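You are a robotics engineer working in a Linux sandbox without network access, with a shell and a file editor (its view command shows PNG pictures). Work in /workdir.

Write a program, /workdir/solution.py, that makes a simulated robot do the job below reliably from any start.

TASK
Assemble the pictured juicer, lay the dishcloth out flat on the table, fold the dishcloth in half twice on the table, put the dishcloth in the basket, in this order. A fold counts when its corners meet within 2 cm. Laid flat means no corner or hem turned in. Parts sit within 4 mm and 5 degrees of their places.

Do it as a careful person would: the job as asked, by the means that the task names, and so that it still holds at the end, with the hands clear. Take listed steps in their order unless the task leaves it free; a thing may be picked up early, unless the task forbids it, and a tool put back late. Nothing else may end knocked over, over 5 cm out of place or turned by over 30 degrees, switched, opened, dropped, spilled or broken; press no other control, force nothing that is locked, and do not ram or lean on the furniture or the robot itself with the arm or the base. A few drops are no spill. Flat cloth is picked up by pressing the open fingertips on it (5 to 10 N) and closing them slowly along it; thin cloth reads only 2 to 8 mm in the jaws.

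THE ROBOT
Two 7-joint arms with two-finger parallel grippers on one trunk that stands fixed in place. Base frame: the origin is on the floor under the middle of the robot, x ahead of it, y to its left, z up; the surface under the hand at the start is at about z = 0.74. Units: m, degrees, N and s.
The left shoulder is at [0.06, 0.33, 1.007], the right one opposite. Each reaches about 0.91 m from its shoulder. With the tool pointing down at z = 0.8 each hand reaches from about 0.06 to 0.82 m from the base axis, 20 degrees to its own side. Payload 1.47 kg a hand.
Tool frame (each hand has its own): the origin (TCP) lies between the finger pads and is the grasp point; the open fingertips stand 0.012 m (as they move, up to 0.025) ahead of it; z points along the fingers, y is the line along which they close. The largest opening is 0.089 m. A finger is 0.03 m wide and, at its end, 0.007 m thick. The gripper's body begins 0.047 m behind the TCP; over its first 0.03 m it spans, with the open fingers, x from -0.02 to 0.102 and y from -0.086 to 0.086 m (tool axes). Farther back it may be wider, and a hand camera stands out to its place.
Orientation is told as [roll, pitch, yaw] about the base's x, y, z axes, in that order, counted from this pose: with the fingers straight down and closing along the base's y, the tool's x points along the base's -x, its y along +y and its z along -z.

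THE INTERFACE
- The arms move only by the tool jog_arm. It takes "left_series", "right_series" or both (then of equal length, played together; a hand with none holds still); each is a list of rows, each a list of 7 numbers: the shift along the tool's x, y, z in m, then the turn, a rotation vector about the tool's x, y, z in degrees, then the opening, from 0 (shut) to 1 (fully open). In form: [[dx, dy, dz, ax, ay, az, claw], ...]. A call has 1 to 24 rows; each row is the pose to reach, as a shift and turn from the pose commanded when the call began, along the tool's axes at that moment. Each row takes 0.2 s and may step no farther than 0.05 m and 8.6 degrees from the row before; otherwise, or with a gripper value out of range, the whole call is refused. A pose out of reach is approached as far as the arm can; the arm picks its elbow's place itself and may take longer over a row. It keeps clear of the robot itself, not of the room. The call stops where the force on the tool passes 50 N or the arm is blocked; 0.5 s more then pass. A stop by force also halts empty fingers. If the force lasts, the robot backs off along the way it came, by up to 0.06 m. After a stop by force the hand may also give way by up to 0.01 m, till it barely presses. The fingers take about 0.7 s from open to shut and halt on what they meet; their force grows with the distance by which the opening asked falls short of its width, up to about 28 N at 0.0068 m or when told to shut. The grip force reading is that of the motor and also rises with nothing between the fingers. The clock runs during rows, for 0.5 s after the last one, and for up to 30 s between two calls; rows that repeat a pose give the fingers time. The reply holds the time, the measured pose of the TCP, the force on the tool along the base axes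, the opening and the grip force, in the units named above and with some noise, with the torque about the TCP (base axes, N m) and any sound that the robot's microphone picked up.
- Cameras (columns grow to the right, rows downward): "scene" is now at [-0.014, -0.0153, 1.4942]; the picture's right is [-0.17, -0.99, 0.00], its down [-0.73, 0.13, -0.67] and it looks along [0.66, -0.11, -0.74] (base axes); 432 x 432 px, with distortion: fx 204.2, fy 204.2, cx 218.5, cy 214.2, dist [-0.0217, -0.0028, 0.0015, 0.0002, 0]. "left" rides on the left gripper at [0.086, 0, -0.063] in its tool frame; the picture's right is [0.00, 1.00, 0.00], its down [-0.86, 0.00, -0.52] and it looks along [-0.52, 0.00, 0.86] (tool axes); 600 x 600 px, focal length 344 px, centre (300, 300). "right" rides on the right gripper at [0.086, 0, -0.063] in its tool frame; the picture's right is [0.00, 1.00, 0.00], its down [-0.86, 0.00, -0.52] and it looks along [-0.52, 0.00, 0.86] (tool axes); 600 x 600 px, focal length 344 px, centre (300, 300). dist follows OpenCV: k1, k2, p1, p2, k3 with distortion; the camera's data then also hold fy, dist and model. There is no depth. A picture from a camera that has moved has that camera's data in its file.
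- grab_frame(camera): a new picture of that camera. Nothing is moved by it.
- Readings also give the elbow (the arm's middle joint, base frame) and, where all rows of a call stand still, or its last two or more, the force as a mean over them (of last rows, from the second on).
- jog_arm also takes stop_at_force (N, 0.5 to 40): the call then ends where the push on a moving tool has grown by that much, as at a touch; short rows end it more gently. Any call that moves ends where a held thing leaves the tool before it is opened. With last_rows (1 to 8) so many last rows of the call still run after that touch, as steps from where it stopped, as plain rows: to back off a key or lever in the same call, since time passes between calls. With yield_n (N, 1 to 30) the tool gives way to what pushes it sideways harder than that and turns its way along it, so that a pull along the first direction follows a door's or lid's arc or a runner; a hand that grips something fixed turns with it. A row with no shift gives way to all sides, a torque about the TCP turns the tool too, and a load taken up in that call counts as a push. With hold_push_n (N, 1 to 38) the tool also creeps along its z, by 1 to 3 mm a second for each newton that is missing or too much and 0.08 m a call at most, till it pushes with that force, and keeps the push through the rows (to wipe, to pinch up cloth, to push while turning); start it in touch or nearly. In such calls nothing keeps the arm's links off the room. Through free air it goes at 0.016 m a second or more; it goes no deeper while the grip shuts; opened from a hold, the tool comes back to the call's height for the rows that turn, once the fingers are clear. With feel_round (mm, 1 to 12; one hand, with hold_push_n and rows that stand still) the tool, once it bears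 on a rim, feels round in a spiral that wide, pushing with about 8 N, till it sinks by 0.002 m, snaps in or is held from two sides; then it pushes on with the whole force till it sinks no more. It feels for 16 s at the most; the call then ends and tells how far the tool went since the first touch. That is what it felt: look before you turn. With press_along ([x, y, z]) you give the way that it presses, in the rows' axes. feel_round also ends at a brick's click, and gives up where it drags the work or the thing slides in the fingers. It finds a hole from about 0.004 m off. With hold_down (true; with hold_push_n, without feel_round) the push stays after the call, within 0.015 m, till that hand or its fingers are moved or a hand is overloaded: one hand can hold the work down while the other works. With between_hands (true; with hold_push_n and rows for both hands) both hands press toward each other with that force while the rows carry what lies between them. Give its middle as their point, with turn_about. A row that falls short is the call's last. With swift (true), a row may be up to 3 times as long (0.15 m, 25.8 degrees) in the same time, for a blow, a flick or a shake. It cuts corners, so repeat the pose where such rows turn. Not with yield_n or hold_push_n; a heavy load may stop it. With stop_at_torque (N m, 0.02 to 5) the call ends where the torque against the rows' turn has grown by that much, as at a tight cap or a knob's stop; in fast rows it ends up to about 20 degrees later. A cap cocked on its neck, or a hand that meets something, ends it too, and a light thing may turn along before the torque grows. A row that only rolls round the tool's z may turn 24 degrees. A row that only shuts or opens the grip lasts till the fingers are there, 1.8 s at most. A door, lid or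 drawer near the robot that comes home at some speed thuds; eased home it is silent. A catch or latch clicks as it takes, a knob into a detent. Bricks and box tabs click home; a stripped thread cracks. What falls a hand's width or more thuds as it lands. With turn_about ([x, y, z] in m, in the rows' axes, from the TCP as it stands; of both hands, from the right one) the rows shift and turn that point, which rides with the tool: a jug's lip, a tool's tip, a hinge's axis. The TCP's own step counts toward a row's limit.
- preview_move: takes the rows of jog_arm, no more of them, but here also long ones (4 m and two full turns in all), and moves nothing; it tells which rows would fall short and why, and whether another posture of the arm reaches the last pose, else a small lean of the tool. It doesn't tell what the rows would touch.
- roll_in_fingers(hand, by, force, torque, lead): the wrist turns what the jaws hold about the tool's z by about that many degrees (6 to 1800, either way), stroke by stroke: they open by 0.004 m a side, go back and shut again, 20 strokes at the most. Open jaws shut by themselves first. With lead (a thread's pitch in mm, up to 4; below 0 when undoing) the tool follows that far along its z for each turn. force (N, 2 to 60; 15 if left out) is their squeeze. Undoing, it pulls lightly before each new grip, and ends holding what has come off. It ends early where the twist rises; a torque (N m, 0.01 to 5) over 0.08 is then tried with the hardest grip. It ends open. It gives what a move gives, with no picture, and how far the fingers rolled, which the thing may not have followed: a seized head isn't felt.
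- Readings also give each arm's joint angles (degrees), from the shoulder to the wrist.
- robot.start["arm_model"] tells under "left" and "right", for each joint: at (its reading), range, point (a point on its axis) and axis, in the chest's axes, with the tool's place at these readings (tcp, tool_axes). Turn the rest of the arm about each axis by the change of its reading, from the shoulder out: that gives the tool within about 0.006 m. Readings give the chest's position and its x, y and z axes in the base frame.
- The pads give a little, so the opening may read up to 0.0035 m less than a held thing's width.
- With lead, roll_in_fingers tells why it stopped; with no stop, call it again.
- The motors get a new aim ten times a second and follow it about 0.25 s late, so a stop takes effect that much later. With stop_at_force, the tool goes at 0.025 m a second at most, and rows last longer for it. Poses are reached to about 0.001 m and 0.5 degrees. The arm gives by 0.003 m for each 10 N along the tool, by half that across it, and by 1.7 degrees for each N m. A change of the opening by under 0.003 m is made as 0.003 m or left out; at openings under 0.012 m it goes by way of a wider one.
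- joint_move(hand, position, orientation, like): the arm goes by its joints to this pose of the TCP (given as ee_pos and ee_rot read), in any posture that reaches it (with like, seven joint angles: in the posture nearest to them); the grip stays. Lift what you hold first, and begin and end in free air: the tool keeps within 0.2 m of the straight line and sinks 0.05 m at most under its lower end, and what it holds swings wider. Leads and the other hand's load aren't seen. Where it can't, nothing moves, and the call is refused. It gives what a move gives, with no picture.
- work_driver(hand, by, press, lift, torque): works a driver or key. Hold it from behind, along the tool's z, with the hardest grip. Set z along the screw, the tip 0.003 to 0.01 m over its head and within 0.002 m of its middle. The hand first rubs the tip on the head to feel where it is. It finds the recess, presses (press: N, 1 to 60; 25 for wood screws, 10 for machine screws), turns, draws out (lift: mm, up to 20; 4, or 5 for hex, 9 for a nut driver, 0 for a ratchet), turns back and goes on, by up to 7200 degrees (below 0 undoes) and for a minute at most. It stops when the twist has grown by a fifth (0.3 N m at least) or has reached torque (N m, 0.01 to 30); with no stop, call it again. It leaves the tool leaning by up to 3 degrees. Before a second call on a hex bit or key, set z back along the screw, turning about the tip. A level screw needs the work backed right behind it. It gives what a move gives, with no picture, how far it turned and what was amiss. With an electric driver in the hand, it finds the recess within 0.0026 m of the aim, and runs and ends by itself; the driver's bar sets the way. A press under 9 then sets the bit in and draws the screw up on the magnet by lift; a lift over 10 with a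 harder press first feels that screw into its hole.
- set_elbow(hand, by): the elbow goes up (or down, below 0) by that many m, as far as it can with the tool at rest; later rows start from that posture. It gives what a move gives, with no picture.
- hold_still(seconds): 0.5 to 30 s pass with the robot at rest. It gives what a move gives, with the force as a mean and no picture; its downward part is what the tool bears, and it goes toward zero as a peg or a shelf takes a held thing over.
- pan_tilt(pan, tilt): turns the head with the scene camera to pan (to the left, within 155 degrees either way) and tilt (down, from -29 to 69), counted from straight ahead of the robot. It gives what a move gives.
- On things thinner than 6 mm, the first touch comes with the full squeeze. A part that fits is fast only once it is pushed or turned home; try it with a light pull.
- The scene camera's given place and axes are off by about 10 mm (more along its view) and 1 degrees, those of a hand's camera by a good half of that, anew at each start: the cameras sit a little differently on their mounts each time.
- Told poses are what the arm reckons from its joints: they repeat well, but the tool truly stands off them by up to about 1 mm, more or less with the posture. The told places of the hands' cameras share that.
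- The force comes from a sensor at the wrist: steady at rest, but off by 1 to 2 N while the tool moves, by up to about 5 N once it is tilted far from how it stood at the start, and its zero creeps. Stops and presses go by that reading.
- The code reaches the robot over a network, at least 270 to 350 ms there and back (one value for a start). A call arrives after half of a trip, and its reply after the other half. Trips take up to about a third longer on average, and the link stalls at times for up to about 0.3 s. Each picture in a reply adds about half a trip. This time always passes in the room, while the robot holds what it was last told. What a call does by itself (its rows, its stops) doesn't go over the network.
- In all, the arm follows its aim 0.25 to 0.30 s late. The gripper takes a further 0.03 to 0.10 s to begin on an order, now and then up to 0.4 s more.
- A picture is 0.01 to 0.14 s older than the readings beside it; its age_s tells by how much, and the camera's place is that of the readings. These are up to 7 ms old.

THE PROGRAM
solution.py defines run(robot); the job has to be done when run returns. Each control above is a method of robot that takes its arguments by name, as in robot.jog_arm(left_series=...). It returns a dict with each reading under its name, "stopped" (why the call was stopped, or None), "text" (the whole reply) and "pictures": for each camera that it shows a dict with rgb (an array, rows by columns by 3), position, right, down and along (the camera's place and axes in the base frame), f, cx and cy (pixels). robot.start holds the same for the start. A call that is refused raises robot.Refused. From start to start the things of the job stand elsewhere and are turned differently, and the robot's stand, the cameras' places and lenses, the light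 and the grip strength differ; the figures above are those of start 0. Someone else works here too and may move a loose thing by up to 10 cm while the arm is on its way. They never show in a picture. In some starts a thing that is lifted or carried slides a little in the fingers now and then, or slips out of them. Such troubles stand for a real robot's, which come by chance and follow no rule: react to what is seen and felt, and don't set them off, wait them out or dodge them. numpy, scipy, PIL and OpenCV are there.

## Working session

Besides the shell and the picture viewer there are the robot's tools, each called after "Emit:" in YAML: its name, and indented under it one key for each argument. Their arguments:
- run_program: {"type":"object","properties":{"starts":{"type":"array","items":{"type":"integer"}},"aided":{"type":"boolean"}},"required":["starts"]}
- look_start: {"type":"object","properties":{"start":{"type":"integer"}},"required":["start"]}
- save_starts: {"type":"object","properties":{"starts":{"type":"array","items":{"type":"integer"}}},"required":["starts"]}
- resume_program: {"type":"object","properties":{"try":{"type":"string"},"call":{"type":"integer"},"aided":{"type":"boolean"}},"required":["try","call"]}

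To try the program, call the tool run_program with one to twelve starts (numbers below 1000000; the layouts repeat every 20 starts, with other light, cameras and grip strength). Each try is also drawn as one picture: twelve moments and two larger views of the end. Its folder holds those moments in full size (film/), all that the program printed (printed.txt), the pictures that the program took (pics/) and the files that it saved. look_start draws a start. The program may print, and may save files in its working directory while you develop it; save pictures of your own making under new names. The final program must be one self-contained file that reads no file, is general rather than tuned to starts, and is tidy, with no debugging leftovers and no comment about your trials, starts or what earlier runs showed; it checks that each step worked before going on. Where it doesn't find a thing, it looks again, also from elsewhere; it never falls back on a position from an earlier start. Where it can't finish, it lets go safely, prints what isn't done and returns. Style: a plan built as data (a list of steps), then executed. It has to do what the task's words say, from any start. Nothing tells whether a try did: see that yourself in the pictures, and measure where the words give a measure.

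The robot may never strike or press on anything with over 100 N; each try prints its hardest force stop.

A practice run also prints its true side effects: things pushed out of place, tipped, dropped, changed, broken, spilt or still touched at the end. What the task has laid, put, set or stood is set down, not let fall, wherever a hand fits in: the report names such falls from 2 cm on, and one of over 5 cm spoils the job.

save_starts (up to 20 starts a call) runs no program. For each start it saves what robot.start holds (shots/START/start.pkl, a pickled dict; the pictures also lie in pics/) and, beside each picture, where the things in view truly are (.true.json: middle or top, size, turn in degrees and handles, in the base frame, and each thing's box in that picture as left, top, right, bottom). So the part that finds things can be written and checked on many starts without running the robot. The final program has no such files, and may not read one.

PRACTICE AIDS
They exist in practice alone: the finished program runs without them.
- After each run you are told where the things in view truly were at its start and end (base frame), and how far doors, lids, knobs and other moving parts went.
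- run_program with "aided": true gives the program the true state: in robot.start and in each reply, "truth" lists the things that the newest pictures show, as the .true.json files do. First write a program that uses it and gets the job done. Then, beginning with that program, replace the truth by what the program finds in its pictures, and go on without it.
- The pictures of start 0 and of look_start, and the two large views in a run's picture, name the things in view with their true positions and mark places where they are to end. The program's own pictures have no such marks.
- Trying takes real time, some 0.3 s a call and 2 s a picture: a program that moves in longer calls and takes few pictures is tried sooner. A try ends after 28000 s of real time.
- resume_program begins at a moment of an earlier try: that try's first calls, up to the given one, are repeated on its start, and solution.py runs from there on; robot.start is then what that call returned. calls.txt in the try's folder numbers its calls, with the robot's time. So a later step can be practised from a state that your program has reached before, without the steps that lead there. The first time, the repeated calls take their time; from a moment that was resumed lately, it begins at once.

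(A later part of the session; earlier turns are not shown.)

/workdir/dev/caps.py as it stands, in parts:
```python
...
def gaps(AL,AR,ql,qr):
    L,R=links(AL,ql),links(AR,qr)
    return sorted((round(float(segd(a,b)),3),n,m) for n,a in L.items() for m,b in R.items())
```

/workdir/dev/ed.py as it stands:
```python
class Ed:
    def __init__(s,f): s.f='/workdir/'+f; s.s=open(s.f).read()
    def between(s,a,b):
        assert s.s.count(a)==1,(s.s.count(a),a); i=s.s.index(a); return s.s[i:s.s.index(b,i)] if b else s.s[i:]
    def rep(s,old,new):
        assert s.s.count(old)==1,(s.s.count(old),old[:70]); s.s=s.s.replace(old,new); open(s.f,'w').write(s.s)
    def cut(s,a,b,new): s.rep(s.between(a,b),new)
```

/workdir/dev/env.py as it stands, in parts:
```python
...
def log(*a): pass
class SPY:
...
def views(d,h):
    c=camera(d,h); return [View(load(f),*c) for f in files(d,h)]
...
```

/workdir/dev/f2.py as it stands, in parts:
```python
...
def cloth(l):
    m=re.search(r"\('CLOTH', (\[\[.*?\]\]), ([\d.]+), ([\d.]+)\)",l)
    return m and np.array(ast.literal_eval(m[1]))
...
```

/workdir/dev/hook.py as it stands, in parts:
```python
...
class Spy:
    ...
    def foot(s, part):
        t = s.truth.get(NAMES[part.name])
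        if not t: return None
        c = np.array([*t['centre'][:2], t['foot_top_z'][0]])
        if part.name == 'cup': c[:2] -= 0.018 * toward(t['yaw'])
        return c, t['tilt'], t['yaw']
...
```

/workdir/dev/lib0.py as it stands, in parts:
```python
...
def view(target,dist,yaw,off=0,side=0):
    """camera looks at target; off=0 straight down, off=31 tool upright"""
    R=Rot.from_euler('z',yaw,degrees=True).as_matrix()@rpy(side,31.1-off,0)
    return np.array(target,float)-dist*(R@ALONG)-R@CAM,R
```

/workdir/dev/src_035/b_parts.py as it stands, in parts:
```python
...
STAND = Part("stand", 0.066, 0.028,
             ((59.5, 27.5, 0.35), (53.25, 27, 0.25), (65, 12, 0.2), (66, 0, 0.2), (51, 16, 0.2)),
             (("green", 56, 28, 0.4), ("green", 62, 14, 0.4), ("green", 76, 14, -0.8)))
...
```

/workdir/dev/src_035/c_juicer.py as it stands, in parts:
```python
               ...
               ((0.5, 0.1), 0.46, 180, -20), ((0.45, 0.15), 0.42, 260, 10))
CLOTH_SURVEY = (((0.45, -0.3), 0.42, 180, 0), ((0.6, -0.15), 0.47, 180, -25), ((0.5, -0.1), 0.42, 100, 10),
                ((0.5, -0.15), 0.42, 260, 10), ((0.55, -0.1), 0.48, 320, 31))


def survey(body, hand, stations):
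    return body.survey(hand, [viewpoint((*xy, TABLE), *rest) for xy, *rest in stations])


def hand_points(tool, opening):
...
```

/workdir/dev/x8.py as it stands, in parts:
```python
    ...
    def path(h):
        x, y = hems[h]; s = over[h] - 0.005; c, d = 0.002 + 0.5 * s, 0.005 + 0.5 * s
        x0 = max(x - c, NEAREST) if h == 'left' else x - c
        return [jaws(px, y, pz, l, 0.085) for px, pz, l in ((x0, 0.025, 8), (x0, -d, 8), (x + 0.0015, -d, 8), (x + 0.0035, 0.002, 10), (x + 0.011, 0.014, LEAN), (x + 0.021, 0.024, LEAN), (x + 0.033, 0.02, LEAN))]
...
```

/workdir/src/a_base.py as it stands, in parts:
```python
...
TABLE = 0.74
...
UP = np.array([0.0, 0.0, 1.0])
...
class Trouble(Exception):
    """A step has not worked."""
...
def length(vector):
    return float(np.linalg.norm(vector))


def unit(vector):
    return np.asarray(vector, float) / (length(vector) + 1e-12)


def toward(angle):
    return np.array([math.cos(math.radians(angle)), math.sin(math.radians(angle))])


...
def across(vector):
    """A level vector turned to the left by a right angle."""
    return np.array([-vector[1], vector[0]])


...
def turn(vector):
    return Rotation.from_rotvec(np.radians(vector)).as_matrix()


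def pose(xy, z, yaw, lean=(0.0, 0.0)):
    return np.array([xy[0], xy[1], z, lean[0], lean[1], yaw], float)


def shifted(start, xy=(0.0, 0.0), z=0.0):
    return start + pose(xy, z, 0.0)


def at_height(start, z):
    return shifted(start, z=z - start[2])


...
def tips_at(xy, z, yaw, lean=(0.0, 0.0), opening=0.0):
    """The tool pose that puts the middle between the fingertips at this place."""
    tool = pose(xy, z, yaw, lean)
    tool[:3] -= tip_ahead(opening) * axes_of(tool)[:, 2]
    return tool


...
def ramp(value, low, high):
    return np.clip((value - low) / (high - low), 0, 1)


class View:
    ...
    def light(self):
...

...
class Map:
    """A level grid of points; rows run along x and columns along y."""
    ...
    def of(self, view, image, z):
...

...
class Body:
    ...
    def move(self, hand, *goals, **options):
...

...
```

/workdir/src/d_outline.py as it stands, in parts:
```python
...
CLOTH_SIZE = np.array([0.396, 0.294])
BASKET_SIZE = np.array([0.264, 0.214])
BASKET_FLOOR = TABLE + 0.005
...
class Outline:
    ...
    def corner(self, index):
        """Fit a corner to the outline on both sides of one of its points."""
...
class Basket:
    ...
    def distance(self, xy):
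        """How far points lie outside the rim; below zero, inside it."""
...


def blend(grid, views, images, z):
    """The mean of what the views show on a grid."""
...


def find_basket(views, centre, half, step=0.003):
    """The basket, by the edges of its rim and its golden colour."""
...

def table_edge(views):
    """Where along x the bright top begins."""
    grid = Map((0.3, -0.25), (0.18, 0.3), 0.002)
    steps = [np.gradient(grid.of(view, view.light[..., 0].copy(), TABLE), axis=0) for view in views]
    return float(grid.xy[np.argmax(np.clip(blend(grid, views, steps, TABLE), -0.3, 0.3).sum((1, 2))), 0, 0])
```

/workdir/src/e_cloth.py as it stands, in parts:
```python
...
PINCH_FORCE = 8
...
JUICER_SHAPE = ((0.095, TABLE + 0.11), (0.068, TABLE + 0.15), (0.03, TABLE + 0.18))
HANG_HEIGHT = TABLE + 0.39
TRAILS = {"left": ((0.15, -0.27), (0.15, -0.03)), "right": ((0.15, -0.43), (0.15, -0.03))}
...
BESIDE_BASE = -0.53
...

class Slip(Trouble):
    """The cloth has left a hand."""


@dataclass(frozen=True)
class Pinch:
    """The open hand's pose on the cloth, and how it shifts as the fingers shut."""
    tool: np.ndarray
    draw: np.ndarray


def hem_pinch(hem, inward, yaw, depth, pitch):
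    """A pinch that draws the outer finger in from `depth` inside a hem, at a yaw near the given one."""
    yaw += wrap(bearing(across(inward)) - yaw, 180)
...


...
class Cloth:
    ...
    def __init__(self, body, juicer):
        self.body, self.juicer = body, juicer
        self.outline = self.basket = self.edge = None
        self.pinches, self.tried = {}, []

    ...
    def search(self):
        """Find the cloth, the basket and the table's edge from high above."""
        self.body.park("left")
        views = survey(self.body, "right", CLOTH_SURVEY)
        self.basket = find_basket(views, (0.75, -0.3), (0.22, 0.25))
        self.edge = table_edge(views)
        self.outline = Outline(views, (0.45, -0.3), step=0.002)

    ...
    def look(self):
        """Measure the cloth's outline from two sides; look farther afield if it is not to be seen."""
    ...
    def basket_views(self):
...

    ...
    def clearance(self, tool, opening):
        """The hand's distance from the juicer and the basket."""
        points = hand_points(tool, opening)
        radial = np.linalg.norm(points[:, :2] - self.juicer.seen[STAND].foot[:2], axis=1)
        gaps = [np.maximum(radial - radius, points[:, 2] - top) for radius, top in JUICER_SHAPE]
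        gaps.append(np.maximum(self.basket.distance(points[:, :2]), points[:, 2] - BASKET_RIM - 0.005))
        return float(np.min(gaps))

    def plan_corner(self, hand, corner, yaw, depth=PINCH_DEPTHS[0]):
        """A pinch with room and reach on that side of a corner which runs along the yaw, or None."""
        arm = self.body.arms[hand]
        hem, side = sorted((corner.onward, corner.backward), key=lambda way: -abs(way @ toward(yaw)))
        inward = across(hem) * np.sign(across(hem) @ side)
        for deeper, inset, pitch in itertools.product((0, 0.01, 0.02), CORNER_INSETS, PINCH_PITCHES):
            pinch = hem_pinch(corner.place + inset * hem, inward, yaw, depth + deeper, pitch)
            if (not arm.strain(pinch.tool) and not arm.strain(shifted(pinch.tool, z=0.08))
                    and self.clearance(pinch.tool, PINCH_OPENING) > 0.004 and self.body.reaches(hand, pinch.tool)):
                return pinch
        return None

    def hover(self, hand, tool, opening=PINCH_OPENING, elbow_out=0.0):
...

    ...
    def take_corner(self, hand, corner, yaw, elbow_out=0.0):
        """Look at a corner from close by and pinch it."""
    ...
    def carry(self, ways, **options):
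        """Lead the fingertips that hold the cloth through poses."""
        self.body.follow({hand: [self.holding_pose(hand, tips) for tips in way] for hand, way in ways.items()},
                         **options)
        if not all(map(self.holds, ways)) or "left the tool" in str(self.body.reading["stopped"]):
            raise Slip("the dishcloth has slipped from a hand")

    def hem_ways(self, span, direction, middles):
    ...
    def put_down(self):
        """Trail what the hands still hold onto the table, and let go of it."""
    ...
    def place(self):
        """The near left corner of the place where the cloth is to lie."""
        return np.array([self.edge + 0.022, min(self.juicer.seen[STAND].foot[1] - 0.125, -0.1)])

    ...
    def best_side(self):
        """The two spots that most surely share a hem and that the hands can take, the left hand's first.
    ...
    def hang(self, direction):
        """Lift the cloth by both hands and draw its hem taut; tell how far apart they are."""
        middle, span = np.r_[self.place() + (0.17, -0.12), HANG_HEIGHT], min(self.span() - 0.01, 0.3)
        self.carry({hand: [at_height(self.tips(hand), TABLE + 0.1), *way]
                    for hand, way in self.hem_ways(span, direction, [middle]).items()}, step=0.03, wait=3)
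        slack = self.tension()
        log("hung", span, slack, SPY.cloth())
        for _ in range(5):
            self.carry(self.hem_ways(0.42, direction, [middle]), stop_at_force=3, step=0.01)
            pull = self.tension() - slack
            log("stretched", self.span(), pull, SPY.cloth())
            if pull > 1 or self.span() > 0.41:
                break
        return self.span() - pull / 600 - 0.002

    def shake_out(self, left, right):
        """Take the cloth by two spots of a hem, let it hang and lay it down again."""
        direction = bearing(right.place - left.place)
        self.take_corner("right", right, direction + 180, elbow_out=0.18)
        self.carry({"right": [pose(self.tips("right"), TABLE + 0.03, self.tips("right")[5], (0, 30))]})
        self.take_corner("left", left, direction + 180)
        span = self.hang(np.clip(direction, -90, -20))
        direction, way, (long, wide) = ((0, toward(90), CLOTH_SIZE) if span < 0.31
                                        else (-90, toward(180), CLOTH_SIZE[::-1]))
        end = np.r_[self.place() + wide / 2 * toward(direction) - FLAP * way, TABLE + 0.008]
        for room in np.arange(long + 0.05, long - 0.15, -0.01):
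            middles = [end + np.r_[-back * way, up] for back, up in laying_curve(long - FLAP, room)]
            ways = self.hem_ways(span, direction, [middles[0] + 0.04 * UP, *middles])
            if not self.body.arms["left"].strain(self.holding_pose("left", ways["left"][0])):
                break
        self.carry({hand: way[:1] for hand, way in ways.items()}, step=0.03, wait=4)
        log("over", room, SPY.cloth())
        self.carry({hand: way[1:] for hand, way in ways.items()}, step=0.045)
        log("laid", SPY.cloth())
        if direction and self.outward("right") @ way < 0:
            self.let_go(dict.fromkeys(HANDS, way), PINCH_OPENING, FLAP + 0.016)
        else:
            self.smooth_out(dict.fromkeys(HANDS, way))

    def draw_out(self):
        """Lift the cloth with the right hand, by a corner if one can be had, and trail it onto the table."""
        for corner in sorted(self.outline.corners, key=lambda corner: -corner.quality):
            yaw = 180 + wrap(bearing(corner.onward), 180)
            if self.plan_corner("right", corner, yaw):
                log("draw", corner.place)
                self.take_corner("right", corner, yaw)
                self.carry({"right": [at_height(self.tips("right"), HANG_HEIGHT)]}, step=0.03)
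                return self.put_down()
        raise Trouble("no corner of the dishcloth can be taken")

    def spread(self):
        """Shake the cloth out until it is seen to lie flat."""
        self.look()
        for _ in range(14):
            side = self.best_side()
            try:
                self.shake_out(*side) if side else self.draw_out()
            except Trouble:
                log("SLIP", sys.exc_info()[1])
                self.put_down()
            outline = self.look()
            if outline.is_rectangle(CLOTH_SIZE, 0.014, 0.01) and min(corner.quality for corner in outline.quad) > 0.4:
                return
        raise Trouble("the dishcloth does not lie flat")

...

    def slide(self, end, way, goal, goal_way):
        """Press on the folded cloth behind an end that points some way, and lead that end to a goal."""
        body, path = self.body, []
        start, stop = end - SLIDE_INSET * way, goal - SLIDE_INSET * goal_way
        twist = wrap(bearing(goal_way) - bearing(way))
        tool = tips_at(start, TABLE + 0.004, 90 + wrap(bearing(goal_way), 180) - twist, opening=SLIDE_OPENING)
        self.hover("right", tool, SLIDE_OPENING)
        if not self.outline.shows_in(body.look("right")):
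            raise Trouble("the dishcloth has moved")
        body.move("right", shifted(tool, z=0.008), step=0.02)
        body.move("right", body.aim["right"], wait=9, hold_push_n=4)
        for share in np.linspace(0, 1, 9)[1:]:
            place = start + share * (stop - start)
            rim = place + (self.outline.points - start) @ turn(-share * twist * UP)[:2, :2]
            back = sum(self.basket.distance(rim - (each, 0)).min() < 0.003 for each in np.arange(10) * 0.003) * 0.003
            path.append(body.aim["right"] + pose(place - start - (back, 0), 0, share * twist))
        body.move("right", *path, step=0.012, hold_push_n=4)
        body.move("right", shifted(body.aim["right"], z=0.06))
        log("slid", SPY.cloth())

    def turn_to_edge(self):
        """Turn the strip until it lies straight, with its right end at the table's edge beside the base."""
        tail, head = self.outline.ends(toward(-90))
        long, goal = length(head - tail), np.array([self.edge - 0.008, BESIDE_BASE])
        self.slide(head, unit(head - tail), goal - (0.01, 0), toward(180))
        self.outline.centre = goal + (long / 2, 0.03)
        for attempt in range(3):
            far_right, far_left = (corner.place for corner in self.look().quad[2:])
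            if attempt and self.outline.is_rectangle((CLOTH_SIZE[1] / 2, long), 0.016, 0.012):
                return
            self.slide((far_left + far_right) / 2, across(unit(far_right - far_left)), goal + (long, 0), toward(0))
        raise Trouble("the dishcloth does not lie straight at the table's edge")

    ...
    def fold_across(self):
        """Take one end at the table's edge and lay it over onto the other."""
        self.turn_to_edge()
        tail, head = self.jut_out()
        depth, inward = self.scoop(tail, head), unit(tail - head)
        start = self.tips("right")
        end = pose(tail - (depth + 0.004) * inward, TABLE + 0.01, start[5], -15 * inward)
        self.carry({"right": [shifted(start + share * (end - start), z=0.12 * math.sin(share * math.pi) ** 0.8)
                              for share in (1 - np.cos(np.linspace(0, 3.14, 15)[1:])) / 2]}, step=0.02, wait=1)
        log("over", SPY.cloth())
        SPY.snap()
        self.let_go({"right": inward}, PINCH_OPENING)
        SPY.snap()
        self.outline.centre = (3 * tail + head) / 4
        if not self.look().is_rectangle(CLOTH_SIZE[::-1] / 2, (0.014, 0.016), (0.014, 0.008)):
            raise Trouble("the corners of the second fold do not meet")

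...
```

View /workdir/v/m.png

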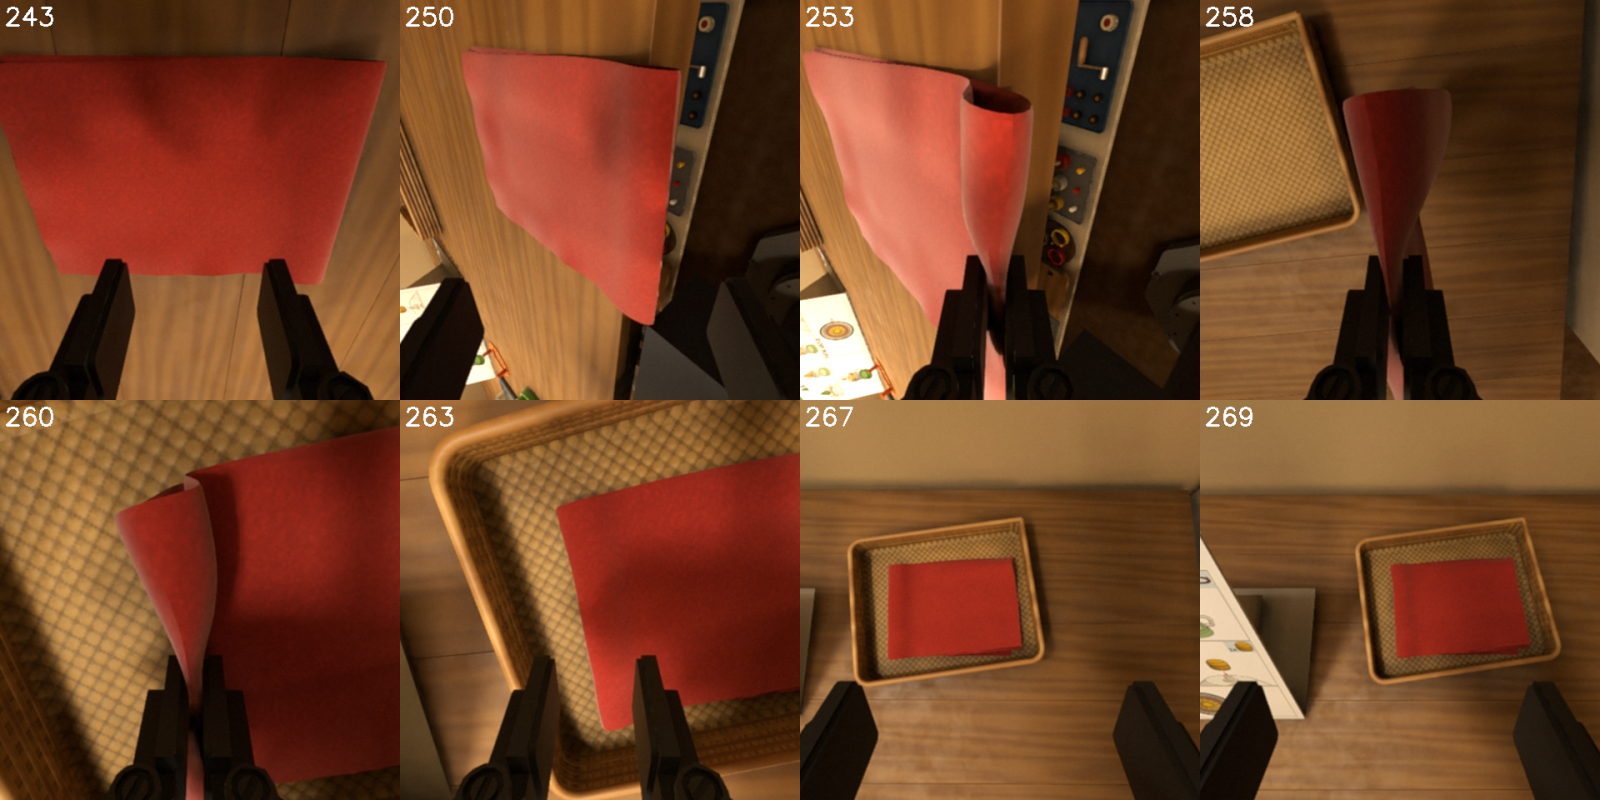

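```bash
cd /workdir; python3 - <<'E'
exec(open('dev/ed.py').read())
e=Ed('src/c_juicer.py')
e.rep("""((0.5, -0.15), 0.42, 260, 10), ((0.55, -0.1), 0.48, 320, 31))""","""((0.5, -0.15), 0.42, 260, 10), ((0.55, -0.1), 0.48, 320, 31))
CLOTH_SURVEY = (((0.36, -0.5), 0.42, 180, 0), *CLOTH_SURVEY)""")
e.cut("CLOTH_SURVEY = (((0.45","\n\n\ndef survey","""CLOTH_SURVEY = (((0.36, -0.5), 0.42, 180, 0), ((0.45, -0.3), 0.42, 180, 0), ((0.6, -0.15), 0.47, 180, -25),
                ((0.5, -0.1), 0.42, 100, 10), ((0.5, -0.15), 0.42, 260, 10), ((0.55, -0.1), 0.48, 320, 31))""")
e=Ed('src/d_outline.py')
e.cut('def table_edge(views)',None,'''def table_corner(views):
    """The table's near edge and its right end: where along x and along y the bright top begins."""
    def brink(grid, axis):
        steps = [np.gradient(grid.of(view, view.light[..., 0].copy(), TABLE), axis=axis) for view in views]
        profile = np.clip(blend(grid, views, steps, TABLE), -0.3, 0.3).sum((1 - axis, 2))
        return float(grid.origin[axis] + grid.step * np.argmax(profile))

    edge = brink(Map((0.3, -0.25), (0.18, 0.3), 0.002), 0)
    return edge, brink(Map((edge + 0.09, -0.7), (0.06, 0.15), 0.002), 1)
''')
e.rep('''@dataclass(frozen=True)
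class Basket:
    centre: np.ndarray
    yaw: float
''','''@dataclass(frozen=True)
class Basket:
    centre: np.ndarray
    yaw: float

    def front(self):
        """The least x of its rim."""
        return self.centre[0] - (BASKET_SIZE / 2 - 0.02) @ abs(toward(self.yaw)) - 0.02
''')
e=Ed('src/e_cloth.py')
e.rep('self.outline = self.basket = self.edge = None','self.outline = self.basket = self.edge = self.end = None')
e.rep('''"""Find the cloth, the basket and the table's edge from high above."""''','''"""Find the cloth, the basket and the table's near right corner from high above."""''')
e.rep('self.edge = table_edge(views)','self.edge, self.end = table_corner(views)\n        log("table", self.edge, self.end)')
e.rep('HANG_HEIGHT =','SHELF_FRONT = 0.27\nHANG_HEIGHT =')
e.rep('''"""The hand's distance from the juicer and the basket."""''','''"""The hand's distance from the juicer, the basket and the shelf at the table's end."""''')
e.rep('''        return float(np.min(gaps))''','''        gaps.append(np.maximum(points[:, 1] - self.end + 0.01, self.edge + SHELF_FRONT - points[:, 0]))
        return float(np.min(gaps))''')
e.rep('''            pinch = hem_pinch(corner.place + inset * hem, inward''','''            if pitch * toward(yaw) @ hem > 0:
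                inset += 0.01  # The fingertips touch with that edge alone which is next to the corner.
            pinch = hem_pinch(corner.place + inset * hem, inward''')
e.rep('''        if not all(map(self.holds, ways)) or "left the tool" in str(self.body.reading["stopped"]):
            raise Slip("the dishcloth has slipped from a hand")
''','''        stopped = str(self.body.reading["stopped"])
        if not all(map(self.holds, ways)) or "left the tool" in stopped:
            raise Trouble("the dishcloth has slipped from a hand")
        if "blocked" in stopped or "passed its limit" in stopped:
            raise Trouble("a hand is held up with the dishcloth")
''')
e.rep('''class Slip(Trouble):
    """The cloth has left a hand."""


''','')
e.rep('self.edge + 0.022, min(self.juicer.seen[STAND].foot[1] - 0.125, -0.1)','self.edge + 0.012, min(self.juicer.seen[STAND].foot[1] - 0.125, -0.04)')
e.rep('''        self.carry({hand: [at_height(self.tips(hand), TABLE + 0.1), *way]
''','''        away = (-0.05 * (self.basket.distance(self.outline.points).min() < 0.01), 0)
        self.carry({hand: [at_height(shifted(self.tips(hand), away), TABLE + up) for up in (0.03, 0.1)] + way
''')
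e.rep('''        self.take_corner("right", right, direction + 180, elbow_out=0.18)
        self.carry({"right": [pose(self.tips("right"), TABLE + 0.03, self.tips("right")[5], (0, 30))]})
''','''        crowded = direction > -70 or length(right.place - left.place) < 0.3
        self.take_corner("right", right, direction + 180, elbow_out=0.18 * crowded)
        if crowded:
            tips = self.tips("right")
            self.carry({"right": [pose(tips, TABLE + 0.03, tips[5], (0, 30 * ramp(tips[1] - self.end, 0.1, 0.25)))]})
''')
e.rep('''        for room in np.arange(long + 0.05, long - 0.15, -0.01):''','''        most = long + 0.05 if direction else min(long + 0.05, end[1] - self.end - 0.1)
        for room in np.arange(most, long - 0.15, -0.01):''')
e.rep('''    def spread(self):
        """Shake the cloth out until it is seen to lie flat."""
        self.look()
        for _ in range(14):
            side = self.best_side()
            try:
''','''    def make_room(self):
        """Look at the basket, and slide it back as far as it stands in the flat cloth's place."""
        self.basket = find_basket(self.basket_views(), self.basket.centre, 0.13)
        lack = self.place()[0] + CLOTH_SIZE[1] + 0.03 - self.basket.front()
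        if lack > 0.015:
            log("nudge", lack)
            tool = tips_at(self.basket.centre, BASKET_FLOOR, self.basket.yaw + 270, opening=0.08)
            self.hover("right", tool, 0.08)
            self.drag(tool, [pose((lack, 0), 0, 0)], PINCH_FORCE)
            self.basket = find_basket(self.basket_views(), self.basket.centre, 0.13)

    def spread(self):
        """Shake the cloth out until it is seen to lie flat."""
        self.look()
        for _ in range(14):
            side = self.best_side()
            try:
''')
e.rep('''                self.put_down()
            outline = self.look()''','''                self.put_down()
            self.make_room()
            outline = self.look()''')
e.cut('''        body.move("right", shifted(tool, z=0.008), step=0.02)''','    def turn_to_edge','''        for share in np.linspace(0, 1, 9)[1:]:
            place = start + share * (stop - start)
            rim = place + (self.outline.points - start) @ turn(-share * twist * UP)[:2, :2]
            back = sum(self.basket.distance(rim - (each, 0)).min() < 0.003 for each in np.arange(10) * 0.003) * 0.003
            path.append(pose(place - start - (back, 0), 0, share * twist))
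        self.drag(tool, path, 4)
        log("slid", SPY.cloth())

''')
e.rep('''    def slide(self, end, way, goal, goal_way):''','''    def drag(self, tool, shifts, force):
        """Press the right hand's fingertips down at a pose and take along what lies under them."""
        body = self.body
        body.move("right", shifted(tool, z=0.008), step=0.02)
        body.move("right", body.aim["right"], wait=9, hold_push_n=force)
        body.move("right", *(body.aim["right"] + shift for shift in shifts), step=0.012, hold_push_n=force)
        body.move("right", shifted(body.aim["right"], z=0.06))

    def slide(self, end, way, goal, goal_way):''')
e.rep('''        long, goal = length(head - tail), np.array([self.edge - 0.008, BESIDE_BASE])
        self.slide(head, unit(head - tail), goal - (0.01, 0), toward(180))
        self.outline.centre = goal + (long / 2, 0.03)
''','''        long, goal = length(head - tail), np.array([self.edge - 0.008, max(BESIDE_BASE, self.end + 0.083)])
        lane = unit((long, max(goal[1], self.end + 0.11) - goal[1]))
        self.slide(head, unit(head - tail), goal - 0.01 * lane, -lane)
        self.outline.centre = goal + (long / 2, 0.03)
''')
e.rep('goal + (long, 0), toward(0))','goal + long * lane, lane)')
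e.rep('''end = pose(tail - (depth + 0.004) * inward, TABLE''','''end = pose(tail - (depth - 0.002) * inward - 0.004 * across(inward), TABLE''')
E
sed -n '/^    def slide/,/^    def turn_to_edge/p' src/e_cloth.py; grep -h "^side" runs/047_start5[58]/log.txt; python3 dev/lg.py 47 58 67 68 | head -3 | cut -c1-200; cat > /tmp/t.py <<'E'
exec(open('/workdir/dev/env.py').read())
for d in sorted(glob.glob('runs/047_start5[12378]')):
    V=views(d,'right'); V=[v for v in V if v.place[2]>1.1 and v.place[1]<-.43 and v.place[0]<.45][:1]+V[:5]
    print(d,V[0].place,table_corner(V))
E
python3 /tmp/t.py
```

```text
    def slide(self, end, way, goal, goal_way):
        """Press on the folded cloth behind an end that points some way, and lead that end to a goal."""
        body, path = self.body, []
        start, stop = end - SLIDE_INSET * way, goal - SLIDE_INSET * goal_way
        twist = wrap(bearing(goal_way) - bearing(way))
        tool = tips_at(start, TABLE + 0.004, 90 + wrap(bearing(goal_way), 180) - twist, opening=SLIDE_OPENING)
        self.hover("right", tool, SLIDE_OPENING)
        if not self.outline.shows_in(body.look("right")):
            raise Trouble("the dishcloth has moved")
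        for share in np.linspace(0, 1, 9)[1:]:
            place = start + share * (stop - start)
            rim = place + (self.outline.points - start) @ turn(-share * twist * UP)[:2, :2]
            back = sum(self.basket.distance(rim - (each, 0)).min() < 0.003 for each in np.arange(10) * 0.003) * 0.003
            path.append(pose(place - start - (back, 0), 0, share * twist))
        self.drag(tool, path, 4)
        log("slid", SPY.cloth())

    def turn_to_edge(self):
side 0.612 [ 0.442  -0.1233] 0 [ 0.6279 -0.2505] 0
side 0.53 [ 0.4409 -0.1222] 0 [ 0.5902 -0.4194] 0
side 0.473 [ 0.3196 -0.0855] 0 [ 0.5134 -0.3721] 0
side 0.149 [ 0.308  -0.1124] 0 [ 0.2939 -0.47  ] 0
side 2.411 [ 0.5806 -0.0969] 0 [ 0.6011 -0.4904] 0
side 0.334 [ 0.3161 -0.1317] 0 [ 0.5287 -0.2904] 0
side 0.62 [ 0.2156 -0.1194] 0 [ 0.2491 -0.4995] 0
side 1.277 [ 0.4991 -0.094 ] 0 [ 0.5003 -0.4881] 0
look (OUT area .101 whole 1 size .382 .293 [(0.216 -.119 .74) (0.249 -.499 .84) (0.537 -.451 .77) (0.492 -.103 .24)] (CLOTH [[.489 -.101 .76] [.536 -.451 .742] [.248 -.5 .741] [.219 -.133 .741]] .89 .
rect [-.014 -.002 -.045  -.017 ] -.006 .019 [(0.74) (0.84) (0.77) (0.24)]
side .62 [ .215 -.119] 0 [ .249 -.499] 0
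runs/047_start51 [ 0.3983 -0.4935  1.1912] (0.186, -0.8039999999999999)
runs/047_start52 [ 0.4179 -0.4618  1.1939] (0.23399999999999999, -0.8039999999999999)
runs/047_start53 [ 0.4468 -0.5765  1.1782] (0.238, -0.604)
runs/047_start57 [ 0.4116 -0.5529  1.1887] (0.23399999999999999, -0.6539999999999999)
runs/047_start58 [ 0.3967 -0.5828  1.178 ] (0.184, -0.756)
```

```bash
cd /workdir; ls; ls dev src; wc -l src/*; cat dev/build.sh
```

```text
dev
pics
runs
shots
solution.py
src
start0
v
dev:
build.sh
bway.py
cache
cal.py
calt.py
caps.py
col.py
crop.py
cs.py
data.py
e_cloth_017.py
ed.py
ends.py
env.py
f1.py
f2.py
flip.py
grips.py
hook.py
jsum.py
k1.py
layouts.py
lg.py
lib0.py
looks.py
mont.py
pics.py
pr.sh
prof.py
prof2.py
prof3.py
res.sh
sec.sh
sheet.py
slides.py
snaps.sh
src_028
src_035
strip.py
sum.py
t1.py
t2.py
t_cal.py
t_cal2.py
t_cal3.py
t_find.py
t_hang.py
t_heap.py
t_ik.py
t_lay.py
t_reach.py
t_room.py
t_side.py
t_sup.py
top.py
two.py
x1.py
x10.py
x10h.py
x11.py
x12.py
x13.py
x2.py
x3.py
x4.py
x5.py
x6.py
x7.py
x8.py
x9.py

src:
a_base.py
b_parts.py
c_juicer.py
d_outline.py
e_cloth.py
f_plan.py
  509 src/a_base.py
  166 src/b_parts.py
  315 src/c_juicer.py
  213 src/d_outline.py
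  531 src/e_cloth.py
   56 src/f_plan.py
 1790 total
#!/bin/bash
# build.sh [experiment file]: with a file, a practice build; without, the final program
cd /workdir
if [ -n "$1" ]; then cat src/*.py dev/hook.py "$1" > solution.py; else cat src/*.py | grep -v '^ *log(' > solution.py; fi
python3 -m py_compile solution.py && rm -rf __pycache__
```

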